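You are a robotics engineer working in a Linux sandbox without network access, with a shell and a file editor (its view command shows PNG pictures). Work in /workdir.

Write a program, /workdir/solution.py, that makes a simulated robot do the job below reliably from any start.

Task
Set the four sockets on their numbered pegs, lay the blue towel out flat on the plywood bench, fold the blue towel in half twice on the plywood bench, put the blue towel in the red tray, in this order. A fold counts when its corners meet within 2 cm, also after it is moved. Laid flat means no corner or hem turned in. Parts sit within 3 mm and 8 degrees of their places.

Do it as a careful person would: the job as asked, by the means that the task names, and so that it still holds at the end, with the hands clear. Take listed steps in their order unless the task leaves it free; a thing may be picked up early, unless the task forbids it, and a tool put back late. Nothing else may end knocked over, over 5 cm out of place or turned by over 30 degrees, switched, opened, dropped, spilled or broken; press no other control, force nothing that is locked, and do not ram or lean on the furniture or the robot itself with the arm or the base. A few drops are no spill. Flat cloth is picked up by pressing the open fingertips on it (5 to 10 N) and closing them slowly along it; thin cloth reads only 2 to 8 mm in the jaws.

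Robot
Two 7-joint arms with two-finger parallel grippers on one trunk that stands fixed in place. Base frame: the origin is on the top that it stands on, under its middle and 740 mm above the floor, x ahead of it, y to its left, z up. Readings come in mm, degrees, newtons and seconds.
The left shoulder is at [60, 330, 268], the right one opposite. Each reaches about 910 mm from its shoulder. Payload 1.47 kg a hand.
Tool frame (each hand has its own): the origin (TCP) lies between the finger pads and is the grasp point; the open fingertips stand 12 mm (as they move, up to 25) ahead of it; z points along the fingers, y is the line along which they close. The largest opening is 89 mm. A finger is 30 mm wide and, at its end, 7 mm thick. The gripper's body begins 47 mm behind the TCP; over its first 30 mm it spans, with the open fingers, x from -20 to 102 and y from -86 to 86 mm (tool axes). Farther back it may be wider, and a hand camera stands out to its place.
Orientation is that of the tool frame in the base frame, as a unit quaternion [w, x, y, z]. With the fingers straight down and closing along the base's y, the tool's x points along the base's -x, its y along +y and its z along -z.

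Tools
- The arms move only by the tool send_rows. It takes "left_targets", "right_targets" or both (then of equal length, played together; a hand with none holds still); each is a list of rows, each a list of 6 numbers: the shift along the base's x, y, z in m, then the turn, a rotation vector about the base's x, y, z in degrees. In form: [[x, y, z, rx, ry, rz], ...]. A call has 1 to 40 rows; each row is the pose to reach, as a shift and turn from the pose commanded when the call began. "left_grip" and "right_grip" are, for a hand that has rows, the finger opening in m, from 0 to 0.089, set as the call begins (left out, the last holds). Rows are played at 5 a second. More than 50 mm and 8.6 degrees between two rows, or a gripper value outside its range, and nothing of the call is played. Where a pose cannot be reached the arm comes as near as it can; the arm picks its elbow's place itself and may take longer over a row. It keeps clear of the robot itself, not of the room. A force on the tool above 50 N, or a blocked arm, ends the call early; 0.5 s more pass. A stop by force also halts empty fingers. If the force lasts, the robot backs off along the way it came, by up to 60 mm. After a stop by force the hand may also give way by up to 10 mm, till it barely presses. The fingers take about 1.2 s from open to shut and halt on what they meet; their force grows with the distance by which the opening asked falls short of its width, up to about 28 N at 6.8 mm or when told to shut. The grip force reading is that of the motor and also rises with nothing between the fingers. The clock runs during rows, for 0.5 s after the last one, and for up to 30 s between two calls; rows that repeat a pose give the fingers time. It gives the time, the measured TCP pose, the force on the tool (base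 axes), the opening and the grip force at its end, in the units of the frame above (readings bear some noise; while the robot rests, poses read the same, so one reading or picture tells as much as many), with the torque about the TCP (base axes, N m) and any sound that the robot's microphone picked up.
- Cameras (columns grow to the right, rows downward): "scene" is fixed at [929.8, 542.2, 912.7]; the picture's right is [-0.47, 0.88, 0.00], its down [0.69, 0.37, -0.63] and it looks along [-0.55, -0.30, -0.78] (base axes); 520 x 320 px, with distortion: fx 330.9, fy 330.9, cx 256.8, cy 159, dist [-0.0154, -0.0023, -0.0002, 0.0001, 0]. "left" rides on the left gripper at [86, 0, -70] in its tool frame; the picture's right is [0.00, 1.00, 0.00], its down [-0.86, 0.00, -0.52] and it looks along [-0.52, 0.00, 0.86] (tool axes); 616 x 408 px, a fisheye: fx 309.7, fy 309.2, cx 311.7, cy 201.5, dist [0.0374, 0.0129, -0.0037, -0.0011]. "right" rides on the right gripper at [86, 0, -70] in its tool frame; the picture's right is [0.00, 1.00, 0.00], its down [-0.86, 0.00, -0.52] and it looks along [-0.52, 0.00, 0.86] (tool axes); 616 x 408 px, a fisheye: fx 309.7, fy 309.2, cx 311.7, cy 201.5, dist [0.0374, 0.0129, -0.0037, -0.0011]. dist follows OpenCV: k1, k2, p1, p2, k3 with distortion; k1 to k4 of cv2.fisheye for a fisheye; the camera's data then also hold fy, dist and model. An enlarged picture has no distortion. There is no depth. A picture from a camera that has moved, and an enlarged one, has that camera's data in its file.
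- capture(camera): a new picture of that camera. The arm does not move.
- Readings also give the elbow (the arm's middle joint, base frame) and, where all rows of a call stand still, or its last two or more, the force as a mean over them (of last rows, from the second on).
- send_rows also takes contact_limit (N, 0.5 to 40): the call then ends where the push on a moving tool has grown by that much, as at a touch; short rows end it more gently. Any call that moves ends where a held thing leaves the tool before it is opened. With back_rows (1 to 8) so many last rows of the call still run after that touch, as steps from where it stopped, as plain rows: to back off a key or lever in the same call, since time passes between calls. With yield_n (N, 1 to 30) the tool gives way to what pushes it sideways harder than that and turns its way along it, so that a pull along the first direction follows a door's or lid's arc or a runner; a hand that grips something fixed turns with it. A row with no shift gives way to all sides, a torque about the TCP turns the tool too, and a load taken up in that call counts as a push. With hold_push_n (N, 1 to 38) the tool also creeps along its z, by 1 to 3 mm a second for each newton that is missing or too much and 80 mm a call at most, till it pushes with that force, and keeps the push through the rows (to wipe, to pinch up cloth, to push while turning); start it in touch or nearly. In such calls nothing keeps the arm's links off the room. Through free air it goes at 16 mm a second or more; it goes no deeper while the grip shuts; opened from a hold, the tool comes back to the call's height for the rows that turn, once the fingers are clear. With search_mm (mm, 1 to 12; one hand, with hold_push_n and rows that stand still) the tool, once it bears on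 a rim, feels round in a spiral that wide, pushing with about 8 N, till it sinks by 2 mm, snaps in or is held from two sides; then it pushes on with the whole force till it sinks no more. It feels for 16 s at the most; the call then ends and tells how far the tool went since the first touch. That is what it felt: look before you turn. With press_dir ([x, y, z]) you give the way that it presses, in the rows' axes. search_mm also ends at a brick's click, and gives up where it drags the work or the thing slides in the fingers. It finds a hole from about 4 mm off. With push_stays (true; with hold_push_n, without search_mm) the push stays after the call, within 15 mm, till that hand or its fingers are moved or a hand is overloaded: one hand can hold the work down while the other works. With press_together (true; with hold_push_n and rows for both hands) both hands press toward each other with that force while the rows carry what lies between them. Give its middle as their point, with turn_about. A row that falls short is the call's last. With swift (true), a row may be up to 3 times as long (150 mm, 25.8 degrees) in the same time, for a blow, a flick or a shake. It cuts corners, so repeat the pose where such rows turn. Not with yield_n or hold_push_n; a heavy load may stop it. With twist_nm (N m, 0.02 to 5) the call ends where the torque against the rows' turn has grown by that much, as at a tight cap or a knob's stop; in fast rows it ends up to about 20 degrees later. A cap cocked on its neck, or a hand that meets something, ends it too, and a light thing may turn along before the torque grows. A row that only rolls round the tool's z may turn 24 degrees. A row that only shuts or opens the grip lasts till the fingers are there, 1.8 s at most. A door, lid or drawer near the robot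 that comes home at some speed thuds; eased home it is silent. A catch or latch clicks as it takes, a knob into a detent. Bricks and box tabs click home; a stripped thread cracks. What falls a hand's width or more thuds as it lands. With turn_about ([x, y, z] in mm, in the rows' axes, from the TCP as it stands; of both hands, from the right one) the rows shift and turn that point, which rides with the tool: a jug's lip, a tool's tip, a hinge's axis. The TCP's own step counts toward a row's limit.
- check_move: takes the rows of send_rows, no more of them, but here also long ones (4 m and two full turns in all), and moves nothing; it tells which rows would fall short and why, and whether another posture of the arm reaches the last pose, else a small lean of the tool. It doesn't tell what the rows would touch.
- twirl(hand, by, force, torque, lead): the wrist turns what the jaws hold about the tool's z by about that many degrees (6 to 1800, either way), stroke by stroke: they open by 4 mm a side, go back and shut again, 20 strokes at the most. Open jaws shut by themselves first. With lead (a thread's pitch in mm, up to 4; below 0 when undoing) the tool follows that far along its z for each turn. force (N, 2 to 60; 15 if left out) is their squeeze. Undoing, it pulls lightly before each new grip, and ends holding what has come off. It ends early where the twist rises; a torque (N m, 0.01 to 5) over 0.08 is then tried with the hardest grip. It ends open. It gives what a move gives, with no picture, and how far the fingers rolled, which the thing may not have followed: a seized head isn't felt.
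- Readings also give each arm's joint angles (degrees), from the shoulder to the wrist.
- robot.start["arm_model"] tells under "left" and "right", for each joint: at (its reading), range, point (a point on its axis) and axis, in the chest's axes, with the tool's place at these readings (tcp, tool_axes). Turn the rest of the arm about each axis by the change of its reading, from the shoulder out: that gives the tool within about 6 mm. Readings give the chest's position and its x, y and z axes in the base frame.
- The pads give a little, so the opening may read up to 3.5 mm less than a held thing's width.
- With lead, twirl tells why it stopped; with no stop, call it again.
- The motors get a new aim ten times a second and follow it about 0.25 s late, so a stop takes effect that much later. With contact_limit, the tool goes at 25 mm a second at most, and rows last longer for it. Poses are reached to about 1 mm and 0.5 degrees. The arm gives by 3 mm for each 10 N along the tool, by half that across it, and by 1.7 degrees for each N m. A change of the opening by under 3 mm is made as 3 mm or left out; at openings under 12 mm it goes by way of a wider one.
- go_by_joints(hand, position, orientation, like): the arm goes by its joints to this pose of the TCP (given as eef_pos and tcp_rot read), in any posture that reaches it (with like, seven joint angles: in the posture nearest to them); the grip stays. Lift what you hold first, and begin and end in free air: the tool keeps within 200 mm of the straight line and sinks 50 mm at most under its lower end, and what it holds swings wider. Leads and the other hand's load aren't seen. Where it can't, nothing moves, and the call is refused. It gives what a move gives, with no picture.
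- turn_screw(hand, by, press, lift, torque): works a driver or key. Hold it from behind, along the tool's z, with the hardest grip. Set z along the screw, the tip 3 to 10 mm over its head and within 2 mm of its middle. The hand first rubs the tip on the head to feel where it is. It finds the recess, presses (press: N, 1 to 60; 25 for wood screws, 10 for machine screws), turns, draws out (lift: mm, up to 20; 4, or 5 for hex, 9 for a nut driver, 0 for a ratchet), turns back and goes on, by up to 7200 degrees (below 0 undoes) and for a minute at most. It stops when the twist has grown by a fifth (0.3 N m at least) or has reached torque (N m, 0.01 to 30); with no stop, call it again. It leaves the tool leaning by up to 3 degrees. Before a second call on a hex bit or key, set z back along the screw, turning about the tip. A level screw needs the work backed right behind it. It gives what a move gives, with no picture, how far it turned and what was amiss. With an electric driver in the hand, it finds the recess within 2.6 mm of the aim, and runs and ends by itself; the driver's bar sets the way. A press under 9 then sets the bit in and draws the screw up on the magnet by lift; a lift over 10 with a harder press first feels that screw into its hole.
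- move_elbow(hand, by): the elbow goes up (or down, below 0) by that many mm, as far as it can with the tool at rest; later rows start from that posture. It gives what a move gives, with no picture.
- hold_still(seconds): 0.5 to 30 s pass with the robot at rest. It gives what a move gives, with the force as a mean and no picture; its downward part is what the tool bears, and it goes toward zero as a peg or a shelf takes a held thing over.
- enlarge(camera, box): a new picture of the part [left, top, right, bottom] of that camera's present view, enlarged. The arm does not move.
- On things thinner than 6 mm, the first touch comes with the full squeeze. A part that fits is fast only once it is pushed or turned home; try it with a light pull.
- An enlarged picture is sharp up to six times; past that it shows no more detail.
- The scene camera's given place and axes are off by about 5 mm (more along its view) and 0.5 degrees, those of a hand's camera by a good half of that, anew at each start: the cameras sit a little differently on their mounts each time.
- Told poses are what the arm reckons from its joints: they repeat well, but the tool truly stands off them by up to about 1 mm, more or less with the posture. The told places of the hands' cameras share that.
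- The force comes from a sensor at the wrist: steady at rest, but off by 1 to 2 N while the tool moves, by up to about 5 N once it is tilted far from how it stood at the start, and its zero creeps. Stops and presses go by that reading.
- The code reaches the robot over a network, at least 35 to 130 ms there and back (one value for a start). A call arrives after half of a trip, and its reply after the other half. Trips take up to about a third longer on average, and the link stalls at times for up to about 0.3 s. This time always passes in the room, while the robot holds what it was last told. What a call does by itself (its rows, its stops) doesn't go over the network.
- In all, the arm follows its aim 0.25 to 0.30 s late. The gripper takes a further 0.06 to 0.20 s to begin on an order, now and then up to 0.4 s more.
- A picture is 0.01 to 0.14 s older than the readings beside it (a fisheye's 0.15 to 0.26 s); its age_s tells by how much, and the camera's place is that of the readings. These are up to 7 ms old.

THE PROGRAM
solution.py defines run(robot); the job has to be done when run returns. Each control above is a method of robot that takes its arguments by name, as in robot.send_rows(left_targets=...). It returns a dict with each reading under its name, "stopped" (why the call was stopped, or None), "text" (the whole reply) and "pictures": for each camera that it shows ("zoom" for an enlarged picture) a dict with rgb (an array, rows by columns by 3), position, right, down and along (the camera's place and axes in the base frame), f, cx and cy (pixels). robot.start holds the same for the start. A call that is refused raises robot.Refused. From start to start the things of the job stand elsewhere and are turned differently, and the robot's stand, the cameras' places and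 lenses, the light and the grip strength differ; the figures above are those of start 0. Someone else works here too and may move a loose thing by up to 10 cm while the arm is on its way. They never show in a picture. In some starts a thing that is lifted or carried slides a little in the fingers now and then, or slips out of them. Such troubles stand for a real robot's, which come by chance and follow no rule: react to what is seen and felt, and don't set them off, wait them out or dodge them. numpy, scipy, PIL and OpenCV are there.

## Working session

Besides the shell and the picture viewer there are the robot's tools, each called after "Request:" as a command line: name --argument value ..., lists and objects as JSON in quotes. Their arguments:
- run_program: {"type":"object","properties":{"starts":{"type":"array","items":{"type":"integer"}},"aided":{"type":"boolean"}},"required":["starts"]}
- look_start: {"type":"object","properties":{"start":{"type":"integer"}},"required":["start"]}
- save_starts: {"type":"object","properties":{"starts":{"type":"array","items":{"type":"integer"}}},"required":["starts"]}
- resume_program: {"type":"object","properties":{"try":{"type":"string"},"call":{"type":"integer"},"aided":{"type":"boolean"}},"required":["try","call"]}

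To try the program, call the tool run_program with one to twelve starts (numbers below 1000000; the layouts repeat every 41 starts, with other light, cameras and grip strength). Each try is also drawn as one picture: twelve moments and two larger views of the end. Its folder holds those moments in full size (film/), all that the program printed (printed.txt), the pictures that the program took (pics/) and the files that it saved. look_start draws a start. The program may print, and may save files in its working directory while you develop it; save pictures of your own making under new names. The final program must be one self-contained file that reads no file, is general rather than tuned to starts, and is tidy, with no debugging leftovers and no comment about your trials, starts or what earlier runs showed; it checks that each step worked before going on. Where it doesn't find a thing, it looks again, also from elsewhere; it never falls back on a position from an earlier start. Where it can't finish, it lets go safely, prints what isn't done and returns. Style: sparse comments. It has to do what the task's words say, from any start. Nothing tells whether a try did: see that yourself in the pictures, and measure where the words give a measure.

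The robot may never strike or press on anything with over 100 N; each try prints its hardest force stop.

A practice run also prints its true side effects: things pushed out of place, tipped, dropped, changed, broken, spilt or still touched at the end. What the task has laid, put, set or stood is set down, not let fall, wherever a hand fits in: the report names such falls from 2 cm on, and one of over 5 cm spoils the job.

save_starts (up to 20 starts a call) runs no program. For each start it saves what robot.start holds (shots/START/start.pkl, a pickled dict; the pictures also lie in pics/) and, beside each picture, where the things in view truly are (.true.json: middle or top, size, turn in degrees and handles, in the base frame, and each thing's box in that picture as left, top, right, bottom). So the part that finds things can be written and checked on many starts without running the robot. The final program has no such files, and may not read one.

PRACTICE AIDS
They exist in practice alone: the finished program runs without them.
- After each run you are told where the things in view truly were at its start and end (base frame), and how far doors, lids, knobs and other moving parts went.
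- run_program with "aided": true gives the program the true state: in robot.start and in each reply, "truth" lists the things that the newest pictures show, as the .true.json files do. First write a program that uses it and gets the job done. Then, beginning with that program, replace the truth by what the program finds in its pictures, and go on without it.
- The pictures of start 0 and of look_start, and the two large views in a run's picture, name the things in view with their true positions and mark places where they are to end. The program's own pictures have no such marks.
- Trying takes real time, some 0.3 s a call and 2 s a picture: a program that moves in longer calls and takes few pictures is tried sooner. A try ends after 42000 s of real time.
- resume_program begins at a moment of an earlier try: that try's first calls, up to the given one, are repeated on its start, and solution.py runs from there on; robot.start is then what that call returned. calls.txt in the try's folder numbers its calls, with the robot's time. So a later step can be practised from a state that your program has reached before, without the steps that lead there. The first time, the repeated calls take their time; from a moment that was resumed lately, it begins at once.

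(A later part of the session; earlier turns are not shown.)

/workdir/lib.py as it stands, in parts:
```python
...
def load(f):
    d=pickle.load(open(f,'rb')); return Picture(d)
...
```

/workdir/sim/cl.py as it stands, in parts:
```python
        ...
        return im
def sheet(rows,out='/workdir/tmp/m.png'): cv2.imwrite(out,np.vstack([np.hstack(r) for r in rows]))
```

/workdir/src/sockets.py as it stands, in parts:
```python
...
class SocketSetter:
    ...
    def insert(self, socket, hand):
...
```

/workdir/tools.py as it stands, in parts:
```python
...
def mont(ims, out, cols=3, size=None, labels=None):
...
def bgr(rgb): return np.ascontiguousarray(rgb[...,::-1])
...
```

```bash
cd /workdir && cat src/things.py; cat lib.py | head -80
```

```text
SIZES = (13, 17, 19, 24)
RADII = (11.5, 12.5, 14.0, 17.5)
LENGTH, HEX_PLAY = 38.0, 0.15
BAND = (3.2, 15.8)
NUMBER_AT, NUMBER_SIZE = 28.6, (9.1, 7.1)
RAIL_TOP, PEG_TOP, PEG_SIDE, PEG_PITCH = 12.0, 25.5, 9.7, 52.0
TAG_SIDE, TAG_OFFSET = 18.0, 27.0
# Sums of red, green and blue that are nil on plywood and high on the red, yellow, green and blue marks.
DYES = np.array([[1, -1, 0], [0.5, 0.5, -1], [-1, 1, 0], [-1, 0, 1]], np.float32)


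def dyed(picture, k):
    a, b = picture.tint[..., 0], picture.tint[..., 1]
    hue = ((a > 0.38) & (b > -0.4), (b < -0.42) & (abs(a) < 0.3),
           (a < -0.33) & (b < 0.16), (b + 0.5 * a > 0.45) & (a < -0.25))[k]
    return hue & (picture.light.max(2) > 22)


def woody(picture):
    return (np.linalg.norm(picture.tint, axis=2) < 0.16) & (picture.light[..., 1] > 25)


def clothy(picture):
    a, b = picture.tint[..., 0], picture.tint[..., 1]
    return (b - a > 0.72) & (a < -0.2) & (b + 0.5 * a < 0.5) & (picture.light[..., 2] > 40)


def marks(picture, k, z):
    """Small patches of the k-th colour: where each lies at height z, its area, and its pixels."""
    count, labels = cv2.connectedComponents(cv2.dilate(dyed(picture, k).astype(np.uint8), np.ones((3, 3))))
    labels *= dyed(picture, k)
    found = []
    for label, box in enumerate(ndimage.find_objects(labels), 1):
        pixels = np.argwhere(labels[box] == label)[:, ::-1] + [box[1].start, box[0].start]
        place = picture.on_plane(pixels.mean(0), z)
        scale = dist(place, picture.pos) / picture.f[0]
        if len(pixels) >= 4 and scale * picture.f[0] < 900 and 8 < scale * (np.ptp(pixels, axis=0).max() + 1) < 55:
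            found.append((place[:2], len(pixels) * scale ** 2, pixels))
    return found


def align(picture, edges, start, slack, spans):
    """Moves a model until its edges lie on the picture's.

    edges(state) gives groups of (image, signed, points, along, inward); slack is how far each number may stray.
    Gives the state and, for each group, the share of its points that found their edge."""
    state = np.array(start, float)
    for span in spans:
        groups = edges(state, state)
        hits = [edge_hits(picture, *group[:1], *group[2:], span, group[1]) for group in groups]
        found, normal, step = (np.concatenate(part) for part in zip(*hits))
        scale = dist(groups[0][2][0], picture.pos) / picture.f[0]
        weight = np.clip(step * 0.5 - 0.4, 0, 1) * scale
        anchor = state.copy()

        def misfit(s):
            points = np.concatenate([group[2] for group in edges(s, anchor)])
            return np.r_[((picture.project(points) - found) * normal).sum(1) * weight, 0.2 * (s - start) / slack]

        def loss(z):
            rho = np.array([np.log1p(z), 1 / (1 + z), -1 / (1 + z) ** 2])
            rho[:, -len(state):] = [z[-len(state):], np.ones(len(state)), np.zeros(len(state))]
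            return rho

        fit = optimize.least_squares(misfit, state, loss=loss, f_scale=max(span / 5, 0.15), max_nfev=12)
        state = fit.x
    good = (np.abs(fit.fun[:len(step)]) < 0.4 * weight / scale) & (step > 1.5)
    return state, [float(part.mean()) for part in np.split(good, np.cumsum([len(g[2]) for g in groups])[:-1])]


class Rail:
    def __init__(self, middle, yaw, lift=0.0):
        self.middle, self.yaw, self.lift = np.array(middle, float), yaw, lift

    def peg(self, k):
        return self.middle + (k - 1.5) * PEG_PITCH * toward(self.yaw)

    def tag(self, k):
        return self.peg(k) + TAG_OFFSET * across(toward(self.yaw))

    def gap(self, xy):
        """Distance from the rail's plate."""
        along = toward(self.yaw)
        offset = np.asarray(xy)[..., :2] - self.middle - 9 * across(along)
        return np.hypot(np.maximum(abs(offset @ along) - 120, 0), np.maximum(abs(offset @ across(along)) - 31, 0))

    @staticmethod
    def spot(pictures):
        """The row of coloured tags on a dark plate; nearer pictures count for more."""
        seen = [(k, m[0], dist(p.pos, at(m[0], 0))) for p in pictures for k in range(4) for m in marks(p, k, RAIL_TOP)]
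        best, votes = None, 0
        for (i, a, _), (j, b, _) in itertools.product(seen, seen):
            if j - i < 2 or abs(dist(a, b) - (j - i) * PEG_PITCH) > 10:
                continue
            along = unit(b - a)
            rail = Rail((a + b) / 2 + (3 - i - j) * PEG_PITCH / 2 * along - TAG_OFFSET * across(along), heading(along))
            near = [(k, far ** -4 / (9 + dist(xy, rail.tag(k)) ** 2)) for k, xy, far in seen if dist(xy, rail.tag(k)) < 10]
            plate = np.array([[at(rail.peg(k + 0.5), RAIL_TOP) for k in range(3)]])
            dark = any(np.median(p.sample(plate, p.tint)[..., 1]) > 0.2 for p in pictures)
            if dark and len({k for k, _ in near}) > 2 and sum(w for _, w in near) > votes:
                best, votes = rail, sum(w for _, w in near)
        return best

    def refined(self, picture, bare, spans, slack):
        """Fitted to the tags and the bare pegs, with the number of them that matched."""
        images = [picture.light @ DYES[k] for k in range(4)] + [picture.rgb.min(2).astype(np.float32)]
        parts = [(k, self.tag, TAG_SIDE, RAIL_TOP, k) for k in range(4)]
        parts += [(k, self.peg, PEG_SIDE, PEG_TOP, 4) for k in bare]
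        turn = Rotation.from_euler("z", self.yaw, degrees=True)
        shapes = []
        for k, place, side, z, image in parts:
            if picture.shows(at(place(k), z), 10):
                points, along, inward = (turn.apply(v) for v in outline(square((0, 0), side, z), 5))
                shapes.append((images[image], points + at(place(k) - self.middle, 0), along, inward))
        if not shapes:
            return self, 0

        def edges(state, _):
            spin = Rotation.from_euler("z", state[2], degrees=True).as_matrix().T
            return [(image, True, points @ spin + at(state[:2], state[3]), along, inward)
                    for image, points, along, inward in shapes]

        state, shares = align(picture, edges, np.r_[self.middle, 0, self.lift], np.array(slack), spans)
        return Rail(state[:2], self.yaw + state[2], state[3]), sum(share > 0.6 for share in shares)


class Socket:
    """Its foot is the middle of the drive end, its z the axis, and its x points at one of its numbers."""

    def __init__(self, k, foot, rot=None):
        self.k, self.radius = k, RADII[k] * 0.994
        self.foot = np.array(foot, float)
        self.rot = Rotation.identity() if rot is None else rot
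        self.axis = self.rot.apply(UP)
        self.middle = self.foot + LENGTH / 2 * self.axis
        self.tilt = math.degrees(math.acos(np.clip(self.axis[2], -1, 1)))

    def yaw(self):
        return heading(self.rot.apply([1, 0, 0]))

    def carried(self, turn, old, new):
        return Socket(self.k, new + turn.apply(self.foot - old), turn * self.rot)

    def facing(self, picture):
        """The side that the camera sees, the way round from there, and how far round it sees."""
        view = picture.pos - self.middle
        front = view - (view @ self.axis) * self.axis
        return unit(front), np.cross(self.axis, unit(front)), math.acos(min(self.radius / np.linalg.norm(front), 0.9))

    def wall(self, picture, shares, heights):
        front, side, extent = self.facing(picture)
        angles = np.asarray(shares, float)[:, None, None] * extent
        rings = self.radius * (np.cos(angles) * front + np.sin(angles) * side)
        return self.foot + rings + np.asarray(heights, float)[:, None] * self.axis

    def band_match(self, picture, pixels):
        """Slid so that its band covers these pixels, with the overlap."""
        socket = self
        for _ in range(3):
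            wall = socket.wall(picture, np.linspace(-1, 1, 15), BAND)
            rim = picture.project(np.r_[wall[:, 0], wall[::-1, 1]]).astype(np.float32)
            moments = cv2.moments(rim)
            if moments["m00"] < 1:
                return socket, 0.0
            middle = np.array([moments["m10"], moments["m01"]]) / moments["m00"]
            seen, drawn = picture.on_plane([pixels.mean(0), middle], wall[4:11, :, 2].mean())
            socket = Socket(self.k, socket.foot + seen - drawn, self.rot)
        canvas = cv2.fillPoly(np.zeros((picture.h, picture.w), np.uint8), [rim.round().astype(np.int32)], 1)
        both = canvas[pixels[:, 1], pixels[:, 0]].sum()
        return socket, float(both / (canvas.sum() + len(pixels) - both))

    def refined(self, picture, spans, shift, turn):
        """Fitted to its band, flanks and rim, with a mark from 0 to 1; shift and turn say how far it may stray."""
        dye = picture.light @ DYES[self.k]
        grey = 60 * np.log(picture.rgb.astype(np.float32).mean(2) + 20)
        front, side, extent = self.facing(picture)

        def ring(angles, z, sense):
            out = np.cos(angles)[:, None] * front + np.sin(angles)[:, None] * side
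            return self.radius * out + z * self.axis, np.cross(self.axis, out), sense * np.tile(self.axis, (len(out), 1))

        def flanks(heights):
            out = np.repeat([math.cos(extent) * front + s * math.sin(extent) * side for s in (1, -1)], len(heights), 0)
            return self.radius * out + np.tile(heights, 2)[:, None] * self.axis, np.tile(self.axis, (len(out), 1)), -out

        arc = np.linspace(-0.8, 0.8, 15) * extent
        beyond = (picture.pos - self.foot) @ self.axis > LENGTH + 10
        rim = np.linspace(0, 2 * math.pi, 37)[1:] if beyond else arc
        groups = [(dye, True, *ring(arc, BAND[0], 1)), (dye, True, *ring(arc, BAND[1], -1)),
                  (dye, True, *flanks(np.linspace(BAND[0] + 1.5, BAND[1] - 1.5, 5))),
                  (grey, False, *flanks(np.linspace(18, 36, 5))), (grey, False, *ring(rim, LENGTH, -1))]

        def posed(state):
            pivot = self.foot + 10 * self.axis
            return self.carried(Rotation.from_rotvec(state[3:], degrees=True), pivot, pivot + state[:3])

        def edges(state, _):
            socket = posed(state)
            spin = (socket.rot * self.rot.inv()).as_matrix().T
            return [(*g[:2], socket.foot + g[2] @ spin, *g[3:]) for g in groups]

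        state, shares = align(picture, edges, np.zeros(6), np.r_[shift, turn], spans)
        return posed(state), float(np.dot(shares, [2, 2, 1, 1, 2]) / 8)

    def fitted(self, picture, spans, shift, turn):
        socket, mark = self.refined(picture, spans, shift, turn)
        socket, number = socket.spun(picture)
        return socket, float(0.8 * mark + 0.2 * np.clip(number / 0.4, 0, 1))

    @staticmethod
    def find(picture, k, near):
        """Standing, lying or upside down, on the bench or on the rail."""
        patches = [m for m in marks(picture, k, 12) if m[1] > 25 and dist(m[0], near) < 70]
        best, mark = None, 0.6
        for place, _, pixels in sorted(patches, key=lambda m: -m[1])[:2]:
            standing = [Socket(k, at(place, z)).band_match(picture, pixels) for z in (0, RAIL_TOP)]
            lying = [Socket(k, at(place, z + RADII[k]), Rotation.from_euler("ZY", [a, 90], degrees=True))
                     for a in range(0, 360, 10) for z in (0, RAIL_TOP)] if standing[0][1] < 0.85 else []
            upturned = [Socket(k, at(place, z + LENGTH), Rotation.from_euler("X", math.pi)) for z in (0, RAIL_TOP)]
            guesses = standing + [socket.band_match(picture, pixels) for socket in lying + upturned]
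            for guess, overlap in sorted(guesses, key=lambda g: -g[1])[:8]:
                if overlap > 0.4 and mark < 0.9:
                    slack = ((5, 5, 0.5), (0.5, 0.5, 0.01)) if abs(guess.axis[2]) > 0.7 else ((5, 5, 0.3), (0.6, 0.6, 10))
                    socket, score = guess.fitted(picture, (3, 1.5, 0.8), *slack)
                    if score > mark:
                        best, mark = socket, score
        return best

    def spun(self, picture):
        """Turned about its axis to match the number on its side and the hexagon, with the number's contrast."""
        grey = cv2.GaussianBlur(np.log(picture.rgb.astype(np.float32) + 20), (0, 0), 0.8)
        front, side, _ = self.facing(picture)
        angles = np.radians(np.arange(-55, 55.1, 0.5))[:, None, None]

        def radial(turn=0.0):
            return np.cos(angles + turn) * front + np.sin(angles + turn) * side

        def on_number(spots):
            spots = np.asarray(spots, float)[..., None]
            return picture.sample(self.foot + (self.radius + 0.3) * radial() + spots[:, 0] * radial(math.pi / 2)
                                  + (NUMBER_AT + spots[:, 1]) * self.axis, grey)

        frame, _, inward = outline(square((0, 0), 1, 0), 8, 0.1)
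        frame, inward = frame[:, :2] * NUMBER_SIZE, inward[:, :2]
        margin = on_number(frame + 0.4 * inward)
        digits = on_number(list(itertools.product(np.linspace(-3.4, 3.4, 25), np.linspace(-2.2, 2.2, 9))))
        border = np.minimum(np.abs(margin - on_number(frame - 0.4 * inward)).max(2), 0.25).mean(1)
        number = digits[..., 1].std(1) - 2 * margin[..., 1].std(1) + 2 * border

        hexagon = 0
        if (picture.pos - self.foot) @ self.axis > LENGTH + 10:
            flats = []
            for turn in np.radians(np.arange(0, 360, 30)):
                line = self.foot + LENGTH * self.axis + radial(turn + math.pi / 2) * (
                    SIZES[self.k] * np.r_[-0.26:-0.14:4j, 0.14:0.26:4j])[:, None]
                inner, outer = (picture.sample(line + radial(turn) * (SIZES[self.k] / 2 + HEX_PLAY + d), grey)
                                for d in (-0.25, 0.25))
                flats.append(np.minimum(np.abs(outer - inner).max(2), 0.3).mean(1))
            hexagon = np.maximum(np.mean(flats[::2], 0), np.mean(flats[1::2], 0))
        best = int(np.argmax(ndimage.gaussian_filter1d(number + hexagon, 2)))
        x = radial()[best, 0]
        return Socket(self.k, self.foot, Rotation.from_matrix(np.c_[x, np.cross(self.axis, x), self.axis])), number[best]
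import sys,pickle,json,glob,os,time
for _f in os.environ.get('MODS','base arms edges eyes things bench sockets cloth towel folder').split():
    if os.path.exists(f'/workdir/src/{_f}.py'): exec(compile(open(f'/workdir/src/{_f}.py').read(),f'/workdir/src/{_f}.py','exec'))
from tools import *
np.set_printoptions(suppress=True,precision=2,linewidth=220)
def load(f):
    d=pickle.load(open(f,'rb')); return Picture(d)
def survey(folder,n=6):
    Ps=[load(f) for f in sorted(glob.glob(folder+'/*.pkl'))[:n]]
    E=Eyes(None)
    for h in HANDS: E.learn(h,[P for P in Ps if P.data['hand']==h])
    T={}
    for P in Ps:
        for t in P.data['truth'] or []: T[t['name']+('t' if 'top' in t else '')]=t
    return E,[E.develop(P.data['hand'],P) for P in Ps],T
def dev(f):
    P=load(f); E=Eyes(None); h=P.data['hand']; E.error[h]=P.data['error']; E.wood[h]=P.data['wood']; return E.develop(h,P)
NAMES=[n+' millimetre socket' for n in ('thirteen','seventeen','nineteen','twenty-four')]
def true_pegs(T):
    b=T['plywood bencht']; e=toward(b['yaw']); return np.array([np.array(b['top'][:2])-402*e+(-140+(k-1.5)*52)*across(e) for k in range(4)])
```

```bash
cd /workdir && cat tools.py | head -60; ls runs/126_start100 | head -30; for s in 109 113; do echo == $s; grep -v "look_from\|impossible" runs/126_start$s/log.txt | sed 's/stopped in row [0-9]* ([a-z]* hand): the force on the tool changed by as much as was asked; the commanded pose now lies on the row.s line, as far along as t*h*/TOUCH/' | grep -v "89.0" | sed 's/ q \[.*//' | cut -c1-260 | head -75; done
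```

```text
import cv2, numpy as np, glob, pickle, sys, os
def mont(ims, out, cols=3, size=None, labels=None):
    ims=[cv2.imread(i) if isinstance(i,str) else i for i in ims]
    ims=[cv2.cvtColor(i,cv2.COLOR_GRAY2BGR) if i.ndim==2 else i for i in ims]
    if size: ims=[cv2.resize(i,None,fx=size/max(i.shape[:2]),fy=size/max(i.shape[:2]),interpolation=cv2.INTER_AREA if size<max(i.shape[:2]) else cv2.INTER_CUBIC) for i in ims]
    H=max(i.shape[0] for i in ims); W=max(i.shape[1] for i in ims)
    rows=(len(ims)+cols-1)//cols
    M=np.zeros((rows*H,cols*W,3),np.uint8)
    for k,i in enumerate(ims):
        i=np.ascontiguousarray(i).copy()
        if labels: cv2.putText(i,str(labels[k]),(3,14),0,0.45,(0,255,255),1)
        M[k//cols*H:k//cols*H+i.shape[0],k%cols*W:k%cols*W+i.shape[1]]=i
    cv2.imwrite(out,M)
def bgr(rgb): return np.ascontiguousarray(rgb[...,::-1])
if __name__=='__main__':
    out,cols,size=sys.argv[1],int(sys.argv[2]),int(sys.argv[3])
    mont(sys.argv[4:],out,cols,size,[os.path.basename(f)[:-4] for f in sys.argv[4:]])
001_left.pkl
002_right.pkl
003_left.pkl
004_right.pkl
005_left.pkl
006_right.pkl
007_right_zoom.pkl
008_left_zoom.pkl
009_left_zoom.pkl
010_left_zoom.pkl
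011_right_zoom.pkl
012_right_zoom.pkl
013_right_zoom.pkl
014_right_zoom.pkl
015_right_zoom.pkl
016_right_zoom.pkl
017_right_zoom.pkl
018_right_zoom.pkl
019_right_zoom.pkl
020_right_zoom.pkl
021_right_zoom.pkl
022_right_zoom.pkl
023_right.pkl
024_left.pkl
025_right.pkl
026_left.pkl
027_right.pkl
028_right_zoom.pkl
029_right_zoom.pkl
030_right_zoom.pkl
== 109
[25.8 #7 cpu0.1] refined  -> (Rail([ 132.  -135.7] 135.0 0.4), 8)
    {'left': 49.0}  l t 36.5 [146.  170.8 115.1] [-32. -20.  13.] F [-1.1  0.1 -0.1] w 48.8 0.0
[37.7 #8 cpu0.3] find (3, [146.1 170.4]) -> S3([138.5 166.8  -1.5] tilt 0.1 yaw 8.4)
[37.7 #8 cpu0.4] locate (3) -> S3([138.5 166.8  -1.5] tilt 0.1 yaw 8.4)
[37.7 #8 cpu0.1] choose (S3([138.5 166.8  -1.5] tilt 0.1 yaw 8.4), generator) -> (left, [138.5 166.8  36.5 -21.6 -22.3   8.8], 34.79, 14, [ 76.9 -80.5  50.   15.  -23.2  -6.2])
    {'left': 48.79}  l t 40.2 [138.7 166.9  66.3] [-22. -22.   9.] F [-1.1  0.3 -0.1] w 48.8 0.0
     {'contact_limit': 8} l t 42.1 [138.2 167.5  36.8] [-22. -22.   9.] F [-0.9 -0.3 -0.1] w 48.8 0.1
    {'left': 0}  l t 43.6 [138.2 167.6  36.8] [-22. -22.   9.] F [-0.9 -0.3  0. ] w 34.5 21.0
[49.7 #9 cpu0.1] held (S3([ 76.9 -80.5  52. ] tilt 0.1 yaw 45.0), left, P) -> S3([ 76.7 -80.3  52.4] tilt 0.2 yaw 45.0)
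[49.7 #9 cpu0.0] refined  -> (Rail([ 133.  -136.8] 134.9 -0.0), 3)
     {'contact_limit': 12} l t 53.0 [ 77.2 -81.3  48.4] [ 15. -23.  -6.] F [-3.8  3.1  7.7] w 34.5 20.5
    {'left': 42.79}  l t 55.5 [ 77.2 -81.3  48.3] [ 15. -23.  -6.] F [-0.6 -0.2 -0.1] w 42.8 0.0
    {'right': 37.0}  r t 69.8 [ 378.2 -127.2  115.9] [33.  0.  0.] F [ 0.2 -0.2  0.1] w 37.5 0.1
[70.9 #11 cpu0.1] find (0, [ 377.9 -126.7]) -> S0([ 376.4 -127.7   -0.1] tilt 0.3 yaw 61.0)
[70.9 #11 cpu0.4] locate (0) -> S0([ 376.4 -127.7   -0.1] tilt 0.3 yaw 61.0)
[70.9 #11 cpu0.4] choose (S0([ 376.4 -127.7   -0.1] tilt 0.3 yaw 61.0), generator) -> (right, [ 376.4 -127.7   36.9   61.    -5.8  -10.5], 22.86, 14, [ 188.1 -192.    49.    44.9   -8.5   -8.5])
    {'right': 36.861999999999995}  r t 74.0 [ 376.3 -127.6   66.9] [ 61.  -6. -10.] F [0.4 0.1 0.2] w 37.5 0.0
     {'contact_limit': 8} r t 75.9 [ 376.6 -127.6   37.3] [ 61.  -6. -10.] F [0.2 0.1 0.2] w 37.5 0.1
    {'right': 0}  r t 77.4 [ 376.6 -127.5   37.2] [ 61.  -6. -10.] F [0.1 0.1 0.1] w 22.8 20.5
[82.8 #12 cpu0.1] held (S0([ 188.1 -192.    52. ] tilt 0.3 yaw 44.9), right, P) -> S0([ 187.5 -193.    51.1] tilt 0.8 yaw 44.9)
[82.8 #12 cpu0.0] refined  -> (Rail([ 132.9 -135.2] 135.0 0.3), 4)
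   HALT TOUCH  {'contact_limit': 12} r t 86.2 [ 187.6 -189.8   49.5] [45. -8. -8.] F [ 0.  -0.1  0.9] w 22.8 20.9
    {'right': 30.862}  r t 87.4 [ 188.4 -189.3   49.3] [45. -8. -8.] F [0.2 0.1 0.2] w 30.8 0.0
    {'right': 42.0}  r t 93.1 [284.6  -4.2 114.5] [55.  0.  0.] F [ 0.2 -0.1  0.1] w 42.1 0.1
[94.2 #14 cpu0.2] find (2, [284.1  -4.6]) -> S2([281.3  -5.4  -0.6] tilt 0.3 yaw 61.8)
[94.2 #14 cpu0.4] locate (2) -> S2([281.3  -5.4  -0.6] tilt 0.3 yaw 61.8)
[94.2 #14 cpu0.5] choose (S2([281.3  -5.4  -0.6] tilt 0.3 yaw 61.8), generator) -> (right, [281.3  -5.4  36.4  31.8 -10.2  -6.3], 27.83, 14, [ 114.5 -116.8   49.   105.     3.1  -11.6])
    {'right': 41.832}  r t 97.4 [281.4  -5.2  66.5] [ 32. -10.  -6.] F [ 0.2 -0.2  0.3] w 42.1 0.2
     {'contact_limit': 8} r t 99.3 [281.5  -4.8  36.3] [ 32. -10.  -6.] F [0.3 0.  0.1] w 42.1 0.1
    {'right': 0}  r t 100.6 [281.7  -4.8  36.5] [ 32. -10.  -6.] F [0.5 0.2 0.2] w 27.6 20.7
[107.1 #15 cpu0.1] held (S2([ 114.5 -116.8   52. ] tilt 0.3 yaw 135.0), right, P) -> S2([ 115.8 -118.    51.7] tilt 0.8 yaw 135.0)
[107.1 #15 cpu0.0] refined  -> (Rail([ 132.5 -135.3] 134.9 0.4), 2)
   HALT TOUCH  {'contact_limit': 12} r t 110.6 [ 113.3 -116.1   48.4] [105.   3. -11.] F [ 0.5 -0.5  0.7] w 27.6 20.7
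    {'right': 35.832}  r t 112.3 [ 113.3 -116.1   48.4] [105.   3. -11.] F [ 0.4 -0.2  0. ] w 36.1 0.0
    {'right': 39.0}  r t 118.0 [214.   26.2 114.9] [67.  0.  0.] F [ 0.  -0.2  0.2] w 38.9 0.0
[119.2 #17 cpu0.3] find (1, [214.4  26.4]) -> S1([212.   25.7   0.3] tilt 0.3 yaw 37.2)
[119.2 #17 cpu0.5] locate (1) -> S1([212.   25.7   0.3] tilt 0.3 yaw 37.2)
[119.2 #17 cpu0.3] choose (S1([212.   25.7   0.3] tilt 0.3 yaw 37.2), generator) -> (right, [212.   25.7  37.3  82.2  -1.6 -11.9], 24.85, 14, [ 150.8 -153.7   49.    89.9   -0.   -12. ])
    {'right': 38.85}  r t 122.1 [211.7  25.9  66.7] [ 82.  -2. -12.] F [0.1 0.1 0.3] w 38.9 0.1
     {'contact_limit': 8} r t 124.0 [211.3  25.8  37. ] [ 82.  -2. -12.] F [0.  0.  0.1] w 38.9 0.0
    {'right': 0}  r t 125.5 [211.4  25.8  37. ] [ 82.  -2. -12.] F [0.1 0.  0.1] w 25.3 20.7
   HALT stopped in row 16 (right hand): the held thing left the tool; the commanded pose is now the measured one   r t 129.3 [ 154.9 -140.9   81. ] [ 89.   0. -12.] F [ 0.1 -0.3  0.2] w 0.0 17.6
    {'right': 32.85}  r t 130.8 [ 155.  -141.1   80.9] [ 89.   0. -12.] F [ 0.1 -0.1  0. ] w 32.9 0.0
    {'right': 39.0}  r t 133.4 [ 155.  -140.9  114.7] [ 63.  -5. -11.] F [-0.1  0.  -0.1] w 38.9 0.1
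[134.6 #18 cpu1.0] find (1, [ 155.  -140.8]) -> None
    {'right': 39.0}  r t 138.4 [ 154.6 -140.9  114.5] [  3. -24.  -1.] F [-0.1 -0.1  0.1] w 38.9 0.1
[139.5 #19 cpu1.1] find (1, [ 155.  -140.8]) -> None
    {'right': 39.0}  r t 144.7 [ 155.1 -140.5  114.8] [115.  11. -19.] F [ 0.1 -0.1  0. ] w 38.9 0.1
[146.7 #20 cpu0.6] find (1, [ 155.  -140.8]) -> None
[184.0 #33 cpu4.3] locate (1) -> None
    {'right': 39.0}  r t 191.4 [ 154.6 -140.5  115. ] [-57.   0.  -0.] F [-0.1 -0.2  0.4] w 38.9 0.1
[192.6 #34 cpu0.6] find (1, [ 155.  -140.8]) -> None
    {'right': 39.0}  r t 198.2 [ 154.7 -140.8  114.8] [109.   0.   0.] F [ 0.  -0.3  0.1] w 38.9 0.1
[201.9 #35 cpu0.9] find (1, [ 155.  -140.8]) -> None
    {'right': 39.0}  r t 206.9 [ 154.9 -140.8  114.8] [ 63.  -5. -11.] F [ 0.1 -0.2  0.2] w 38.9 0.0
[208.1 #36 cpu1.1] find (1, [ 155.  -140.8]) -> None
[240.9 #49 cpu4.1] locate (1) -> None
TROUBLE end not on its peg: socket 17
END 240.9
== 113
[30.9 #7 cpu0.1] refined  -> (Rail([ 133.5 -135.9] 135.0 -0.4), 8)
    {'right': 42.0}  r t 34.1 [278.9  47.9 114.7] [60.  0.  0.] F [0.2 0.7 0.3] w 41.9 0.2
[35.3 #8 cpu0.2] find (2, [278.9  47.7]) -> S2([275.8  47.7  -0.8] tilt 0.0 yaw 16.8)
[35.3 #8 cpu0.5] locate (2) -> S2([275.8  47.7  -0.8] tilt 0.0 yaw 16.8)
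[35.3 #8 cpu0.4] choose (S2([275.8  47.7  -0.8] tilt 0.0 yaw 16.8), generator) -> (right, [275.8  47.7  36.2  61.8  -5.7 -10.6], 27.83, 14, [ 115.1 -117.5   49.    90.     0.   -12. ])
    {'right': 41.832}  r t 38.0 [275.6  47.2  66. ] [ 62.  -6. -11.] F [-0.1  0.5  0.2] w 41.9 0.0
     {'contact_limit': 8} r t 39.9 [275.7  47.5  36.3] [ 62.  -6. -11.] F [-0.4  0.2  0.5] w 41.9 0.1
    {'right': 0}  r t 41.3 [275.6  47.5  36.5] [ 62.  -6. -11.] F [-0.1  0.4  0.7] w 27.6 22.5
[47.0 #9 cpu2.0] held (S2([ 115.1 -117.5   52. ] tilt 0.0 yaw 45.0), right, P) -> S2([ 114.8 -120.7   48.1] tilt 3.1 yaw 45.0)
[47.0 #9 cpu0.1] refined  -> (Rail([ 133.2 -136.3] 135.1 -0.7), 6)
   HALT TOUCH  {'contact_limit': 12} r t 52.2 [ 114.3 -113.8   52.9] [ 90.   0. -16.] F [-3.3 -2.5  2.6] w 27.6 22.7
    {'right': 35.832}  r t 53.9 [ 114.2 -113.9   52.8] [ 90.   0. -16.] F [-0.7  0.2  0.3] w 36.0 0.1
    {'right': 37.0}  r t 60.5 [ 291.5 -227.3  115. ] [24.  0.  0.] F [0.5 0.  0.2] w 36.0 0.0
[61.6 #11 cpu0.3] find (0, [ 291.1 -228.3]) -> S0([ 290.1 -231.8   -0.1] tilt 0.1 yaw -16.5)
[61.6 #11 cpu0.5] locate (0) -> S0([ 290.1 -231.8   -0.1] tilt 0.1 yaw -16.5)
[61.6 #11 cpu0.2] choose (S0([ 290.1 -231.8   -0.1] tilt 0.1 yaw -16.5), generator) -> (right, [ 290.1 -231.8   36.9   73.5   -3.4  -11.5], 22.86, 14, [ 188.4 -191.4   49.    45.1   -8.5   -8.5])
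    {'right': 36.861999999999995}  r t 65.2 [ 290.5 -229.9   67.1] [ 74.  -3. -12.] F [-0.5  0.   0.3] w 36.0 0.1
     {'contact_limit': 8} r t 67.0 [ 290.3 -230.6   36.8] [ 74.  -3. -12.] F [-0.3  0.6  0.3] w 36.0 0.1
    {'right': 0}  r t 68.3 [ 290.4 -230.5   36.8] [ 74.  -3. -12.] F [-0.1  0.4  0.2] w 22.9 23.2
   HALT stopped in row 11 (right hand): the held thing left the tool; the commanded pose is now the measured one   r t 71.3 [ 196.1 -193.    83.5] [48. -8. -8.] F [0.1 0.6 0.6] w 0.0 17.1
    {'right': 30.862}  r t 72.8 [ 196.  -193.1   83.4] [48. -8. -8.] F [-0.1  0.7  0.5] w 30.7 0.0
    {'right': 39.0}  r t 76.3 [294.9 -92.8 114.5] [45.  0.  0.] F [0.2 0.3 0.6] w 38.8 0.0
[77.4 #12 cpu0.4] find (1, [294.5 -93. ]) -> S1([293.  -93.4   0.3] tilt 0.1 yaw 30.6)
[77.4 #12 cpu0.6] locate (1) -> S1([293.  -93.4   0.3] tilt 0.1 yaw 30.6)
[77.4 #12 cpu0.3] choose (S1([293.  -93.4   0.3] tilt 0.1 yaw 30.6), generator) -> (right, [293.  -93.4  37.3  60.6  -5.9 -10.5], 24.85, 14, [ 151.6 -154.7   49.    75.1   -3.1  -11.6])
    {'right': 38.85}  r t 80.5 [293.  -93.1  67. ] [ 61.  -6. -10.] F [-0.2  0.5  0.4] w 38.8 0.1
     {'contact_limit': 8} r t 82.3 [292.9 -93.1  36.9] [ 61.  -6. -10.] F [0.1 0.7 0.8] w 38.8 0.1
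    {'right': 0}  r t 83.8 [293. -93.  37.] [ 61.  -6. -10.] F [0.2 0.6 0.4] w 24.8 22.9
[88.7 #13 cpu0.1] held (S1([ 151.6 -154.7   52. ] tilt 0.1 yaw 45.1), right, P) -> S1([ 151.8 -157.1   50.9] tilt 0.6 yaw 45.1)
[88.7 #13 cpu0.0] refined  -> (Rail([ 133.1 -136.5] 135.0 -0.7), 4)
   HALT TOUCH  {'contact_limit': 12} r t 92.0 [ 151.1 -153.2   48.8] [ 75.  -3. -11.] F [-0.5  0.4  1.3] w 24.8 23.0
    {'right': 32.85}  r t 93.8 [ 151.1 -153.2   48.8] [ 75.  -3. -11.] F [-0.1  0.6  0.3] w 33.2 0.0
    {'right': 49.0}  r t 99.3 [237.8 -26.2 114.8] [60.  0.  0.] F [0.2 0.3 0.2] w 49.3 0.1
[100.4 #15 cpu0.2] find (3, [237.7 -26.3]) -> S3([236.  -29.4  -1.1] tilt 0.1 yaw 50.2)
[100.4 #15 cpu0.5] locate (3) -> S3([236.  -29.4  -1.1] tilt 0.1 yaw 50.2)
[100.4 #15 cpu0.4] choose (S3([236.  -29.4  -1.1] tilt 0.1 yaw 50.2), generator) -> (right, [236.  -29.4  34.9  95.2  -0.    0. ], 34.79, 14, [ 78.  -81.3  48.   90.    0.    0. ])
    {'right': 48.79}  r t 103.8 [235.9 -28.8  65. ] [95.  0.  0.] F [0.3 0.1 0.3] w 49.3 0.1
     {'contact_limit': 8} r t 105.6 [235.7 -29.3  34.7] [95. -0.  0.] F [0.2 0.4 0.2] w 49.3 0.1
    {'right': 0}  r t 106.9 [235.8 -29.1  34.8] [95. -0.  0.] F [0.2 0.3 0.4] w 34.4 22.6
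[111.7 #16 cpu0.1] held (S3([ 78.  -81.3  52. ] tilt 0.1 yaw 45.0), right, P) -> S3([ 78.6 -82.2  51.8] tilt 0.4 yaw 45.0)
[111.7 #16 cpu0.1] refined  -> (Rail([ 132.9 -136.6] 134.7 -0.7), 1)
   HALT TOUCH  {'contact_limit': 12} r t 115.1 [ 77.6 -80.4  46.5] [90.  0.  0.] F [ 0.1 -0.1  0.8] w 34.4 22.6
    {'right': 42.79}  r t 116.3 [ 77.6 -80.4  46.4] [90.  0.  0.] F [0.4 0.2 0.2] w 43.1 0.0
    {'right': 37.0}  r t 121.7 [ 196.2 -193.   115. ] [ 75.  -6. -23.] F [-0.5  0.6  0.5] w 37.2 0.1
[122.8 #18 cpu1.5] find (0, [ 196.3 -192.8]) -> None
    {'right': 37.0}  r t 127.0 [ 195.9 -192.6  114.8] [ 15. -23.  -6.] F [1.  1.6 0.9] w 37.2 0.0
[128.2 #19 cpu2.0] find (0, [ 196.3 -192.8]) -> None
    {'right': 37.0}  r t 133.1 [ 196.  -191.9  115.2] [-45. -24.  24.] F [1.8 2.1 1.5] w 37.2 0.1
[134.2 #20 cpu2.0] find (0, [ 196.3 -192.8]) -> None
    {'right': 37.0}  r t 163.3 [ 235.9 -185.7  115. ] [  9. -12.  -2.] F [0.8 1.1 0.8] w 36.3 0.0
[164.4 #26 cpu1.5] find (0, [ 236.4 -186.1]) -> S0([ 237.4 -188.5   11.2] tilt 90.1 yaw -41.3)
[164.4 #26 cpu8.3] locate (0) -> S0([ 237.4 -188.5   11.2] tilt 90.1 yaw -41.3)
[164.4 #26 cpu0.5] choose (S0([ 237.4 -188.5   11.2] tilt 90.1 yaw -41.3), generator) -> (right, [ 259.2 -163.8   31.3   48.5  -19.9  -22.5], 22.86, 14, [484.2   5.8  33.  135.  -42.4  42.4])
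    {'right': 36.861999999999995}  r t 169.4 [ 259.4 -163.3   60.9] [ 48. -20. -22.] F [0.  1.5 1.1] w 36.3 0.0
     {'contact_limit': 8} r t 171.3 [ 258.8 -163.5   31.6] [ 48. -20. -22.] F [0.  1.4 0.7] w 36.3 0.0
    {'right': 0}  r t 172.8 [ 258.7 -163.5   31.6] [ 48. -20. -22.] F [0.  1.4 1. ] w 22.9 23.3
   HALT TOUCH  {'contact_limit': 3} r t 179.7 [483.8   6.6  32.8] [135. -42.  42.] F [2.2 3.8 1.6] w 22.9 22.9
    {'right': 30.9}  r t 181.3 [483.8   6.6  32.8] [135. -42.  42.] F [2.3 3.8 1. ] w 30.7 0.1
    {'right': 37.0}  r t 186.1 [470.8  19.2 115.8] [47. -3.  3.] F [0.4 0.5 0.5] w 36.9 0.1
[188.2 #27 cpu0.1] find (0, [469.6  20.9]) -> S0([470.4  20.2  -0.1] tilt 0.1 yaw 71.4)
[188.2 #27 cpu0.4] locate (0) -> S0([470.4  20.2  -0.1] tilt 0.1 yaw 71.4)
[188.2 #27 cpu0.4] choose (S0([470.4  20.2  -0.1] tilt 0.1 yaw 71.4), generator) -> (right, [470.4  20.2  36.9  71.4  -3.8 -11.4], 22.86, 14, [ 187.7 -192.    49.    44.7   -8.5   -8.4])
    {'right': 36.861999999999995}  r t 191.3 [470.6  20.   66.9] [ 71.  -4. -11.] F [-0.1  0.8  0.4] w 36.9 0.1
     {'contact_limit': 8} r t 193.1 [470.4  19.3  36.6] [ 71.  -4. -11.] F [-0.4  0.6  0.4] w 36.9 0.1
    {'right': 0}  r t 194.4 [470.5  19.4  36.8] [ 71.  -4. -11.] F [-0.1  0.5  0.7] w 22.9 22.9
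[201.8 #28 cpu0.6] held (S0([ 187.7 -192.    52. ] tilt 0.1 yaw 44.7), right, P) -> S0([ 186.2 -195.5   46.9] tilt 3.1 yaw 44.6)
[201.8 #28 cpu0.0] refined  -> (Rail([ 132.9 -136.4] 134.9 -0.5), 2)
   HALT TOUCH  {'contact_limit': 12} r t 205.4 [ 192.1 -187.2   61.9] [ 45. -11. -10.] F [ 0.3  0.8 -0.2] w 22.9 22.7
   HALT stopped in row 3 (right hand): it sank and bears again, or is held from two sides; the commanded pose is now the measured one  {'hold_push_n': 14, 'search_mm': 4, 'press_dir': [0, 0, -1]} r t 211.2 [ 191.5 -188.7   54.4] [ 45. -11. -10.] F [0.4 0.6 1.3
    {'right': 30.9}  r t 212.4 [ 191.5 -188.7   54.3] [ 45. -11. -10.] F [0.6 0.6 0.7] w 30.7 0.0
    {'right': 37.0}  r t 218.1 [ 190.3 -188.7  115.4] [137.  25. -23.] F [-2.7 -1.  -0.3] w 36.9 0.0
[219.2 #30 cpu1.6] find (0, [ 190.6 -189. ]) -> None
    {'right': 37.0}  r t 223.5 [ 190.6 -189.2  115.1] [ 77.  -5. -23.] F [-0.6  0.6  0.6] w 36.9 0.1
[224.8 #31 cpu0.2] find (0, [ 190.6 -189. ]) -> None
    {'right': 37.0}  r t 227.6 [ 190.7 -189.2  115.5] [ 17. -23.  -7.] F [1.  1.3 0.7] w 36.9 0.0
```

```bash
cd /workdir && cat > tmp/sk.py <<'EOF'
import sys; sys.path.insert(0,'/workdir')
from lib import *
ims=[];lab=[]
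for a in sys.argv[1:]:
    r,ns=a.split(':')
    for n in ns.split(','):
        f=glob.glob(f'/workdir/runs/{r.replace("_","_start")}/{int(n):03d}_*.pkl')[0]
        P=load(f); ims.append(bgr(P.rgb)); lab.append(f'{r}:{n}')
        print(r,n,P.data['tcp'],P.data['aim'][3:].round(1),[(t['name'][:9],t.get('middle') or t.get('centre'),t.get('yaw'),{k:v for k,v in t.items() if k not in('name','middle','centre','yaw','box','size')}) for t in P.data['truth'] if 'socket' in t['name']])
mont(ims,'/workdir/tmp/m.png',3,520,lab)
EOF
python3 tmp/sk.py 126_100:12,13,20 126_113:9,28,29
```

```text
126_100 12 [ 188.7 -190.9   89.3] [45.1 -8.5 -8.5] [('thirteen ', [188.0, -191.0, 71.0], 135.0, {'tilt': 0, 'foot_top_z': [52.0, 90.0]}), ('seventeen', [212.0, 4.0, 19.0], -160.0, {'tilt': 0, 'foot_top_z': [0.0, 38.0]}), ('nineteen ', [115.0, 97.0, 19.0], -18.0, {'tilt': 0, 'foot_top_z': [0.0, 38.0]}), ('twenty-fo', [78.0, -81.0, 31.0], -45.0, {'tilt': 0, 'foot_top_z': [12.0, 50.0]})]
126_100 13 [ 193.2 -186.6  114.6] [ 45.  -11.9 -11.6] [('thirteen ', [192.0, -188.0, 38.0], 135.0, {'tilt': 17, 'foot_top_z': [16.0, 59.0]}), ('seventeen', [212.0, 4.0, 19.0], -160.0, {'tilt': 0, 'foot_top_z': [0.0, 38.0]}), ('nineteen ', [115.0, 97.0, 19.0], -18.0, {'tilt': 0, 'foot_top_z': [0.0, 38.0]}), ('twenty-fo', [78.0, -81.0, 31.0], -45.0, {'tilt': 0, 'foot_top_z': [12.0, 50.0]})]
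126_100 20 [ 191.7 -188.   115.1] [ 77.1  -5.4 -23.4] [('thirteen ', [192.0, -188.0, 38.0], 135.0, {'tilt': 17, 'foot_top_z': [16.0, 59.0]}), ('seventeen', [151.0, -154.0, 31.0], -134.0, {'tilt': 0, 'foot_top_z': [12.0, 50.0]}), ('nineteen ', [114.0, -117.0, 31.0], 135.0, {'tilt': 0, 'foot_top_z': [12.0, 50.0]}), ('twenty-fo', [78.0, -81.0, 31.0], -45.0, {'tilt': 0, 'foot_top_z': [12.0, 50.0]})]
126_113 9 [ 114.6 -117.7   88.8] [ 90.   0. -12.] [('thirteen ', [290.0, -232.0, 19.0], -16.0, {'tilt': 0, 'foot_top_z': [0.0, 38.0]}), ('seventeen', [292.0, -94.0, 19.0], 121.0, {'tilt': 0, 'foot_top_z': [0.0, 38.0]}), ('nineteen ', [115.0, -117.0, 71.0], -45.0, {'tilt': 0, 'foot_top_z': [52.0, 90.0]}), ('twenty-fo', [236.0, -29.0, 19.0], -130.0, {'tilt': 0, 'foot_top_z': [0.0, 38.0]})]
126_113 28 [ 187.9 -192.6   88. ] [44.7 -8.5 -8.4] [('thirteen ', [189.0, -192.0, 70.0], 45.0, {'tilt': 0, 'foot_top_z': [51.0, 89.0]}), ('seventeen', [151.0, -154.0, 31.0], 135.0, {'tilt': 0, 'foot_top_z': [12.0, 50.0]}), ('nineteen ', [115.0, -118.0, 31.0], -44.0, {'tilt': 0, 'foot_top_z': [12.0, 50.0]}), ('twenty-fo', [78.0, -80.0, 31.0], -135.0, {'tilt': 0, 'foot_top_z': [12.0, 50.0]})]
126_113 29 [ 191. -189.  115.] [ 45.2 -11.3  -9.6] [('thirteen ', [191.0, -188.0, 37.0], 45.0, {'tilt': 13, 'foot_top_z': [16.0, 58.0]}), ('seventeen', [151.0, -154.0, 31.0], 135.0, {'tilt': 0, 'foot_top_z': [12.0, 50.0]}), ('nineteen ', [115.0, -118.0, 31.0], -44.0, {'tilt': 0, 'foot_top_z': [12.0, 50.0]}), ('twenty-fo', [78.0, -80.0, 31.0], -135.0, {'tilt': 0, 'foot_top_z': [12.0, 50.0]})]
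```

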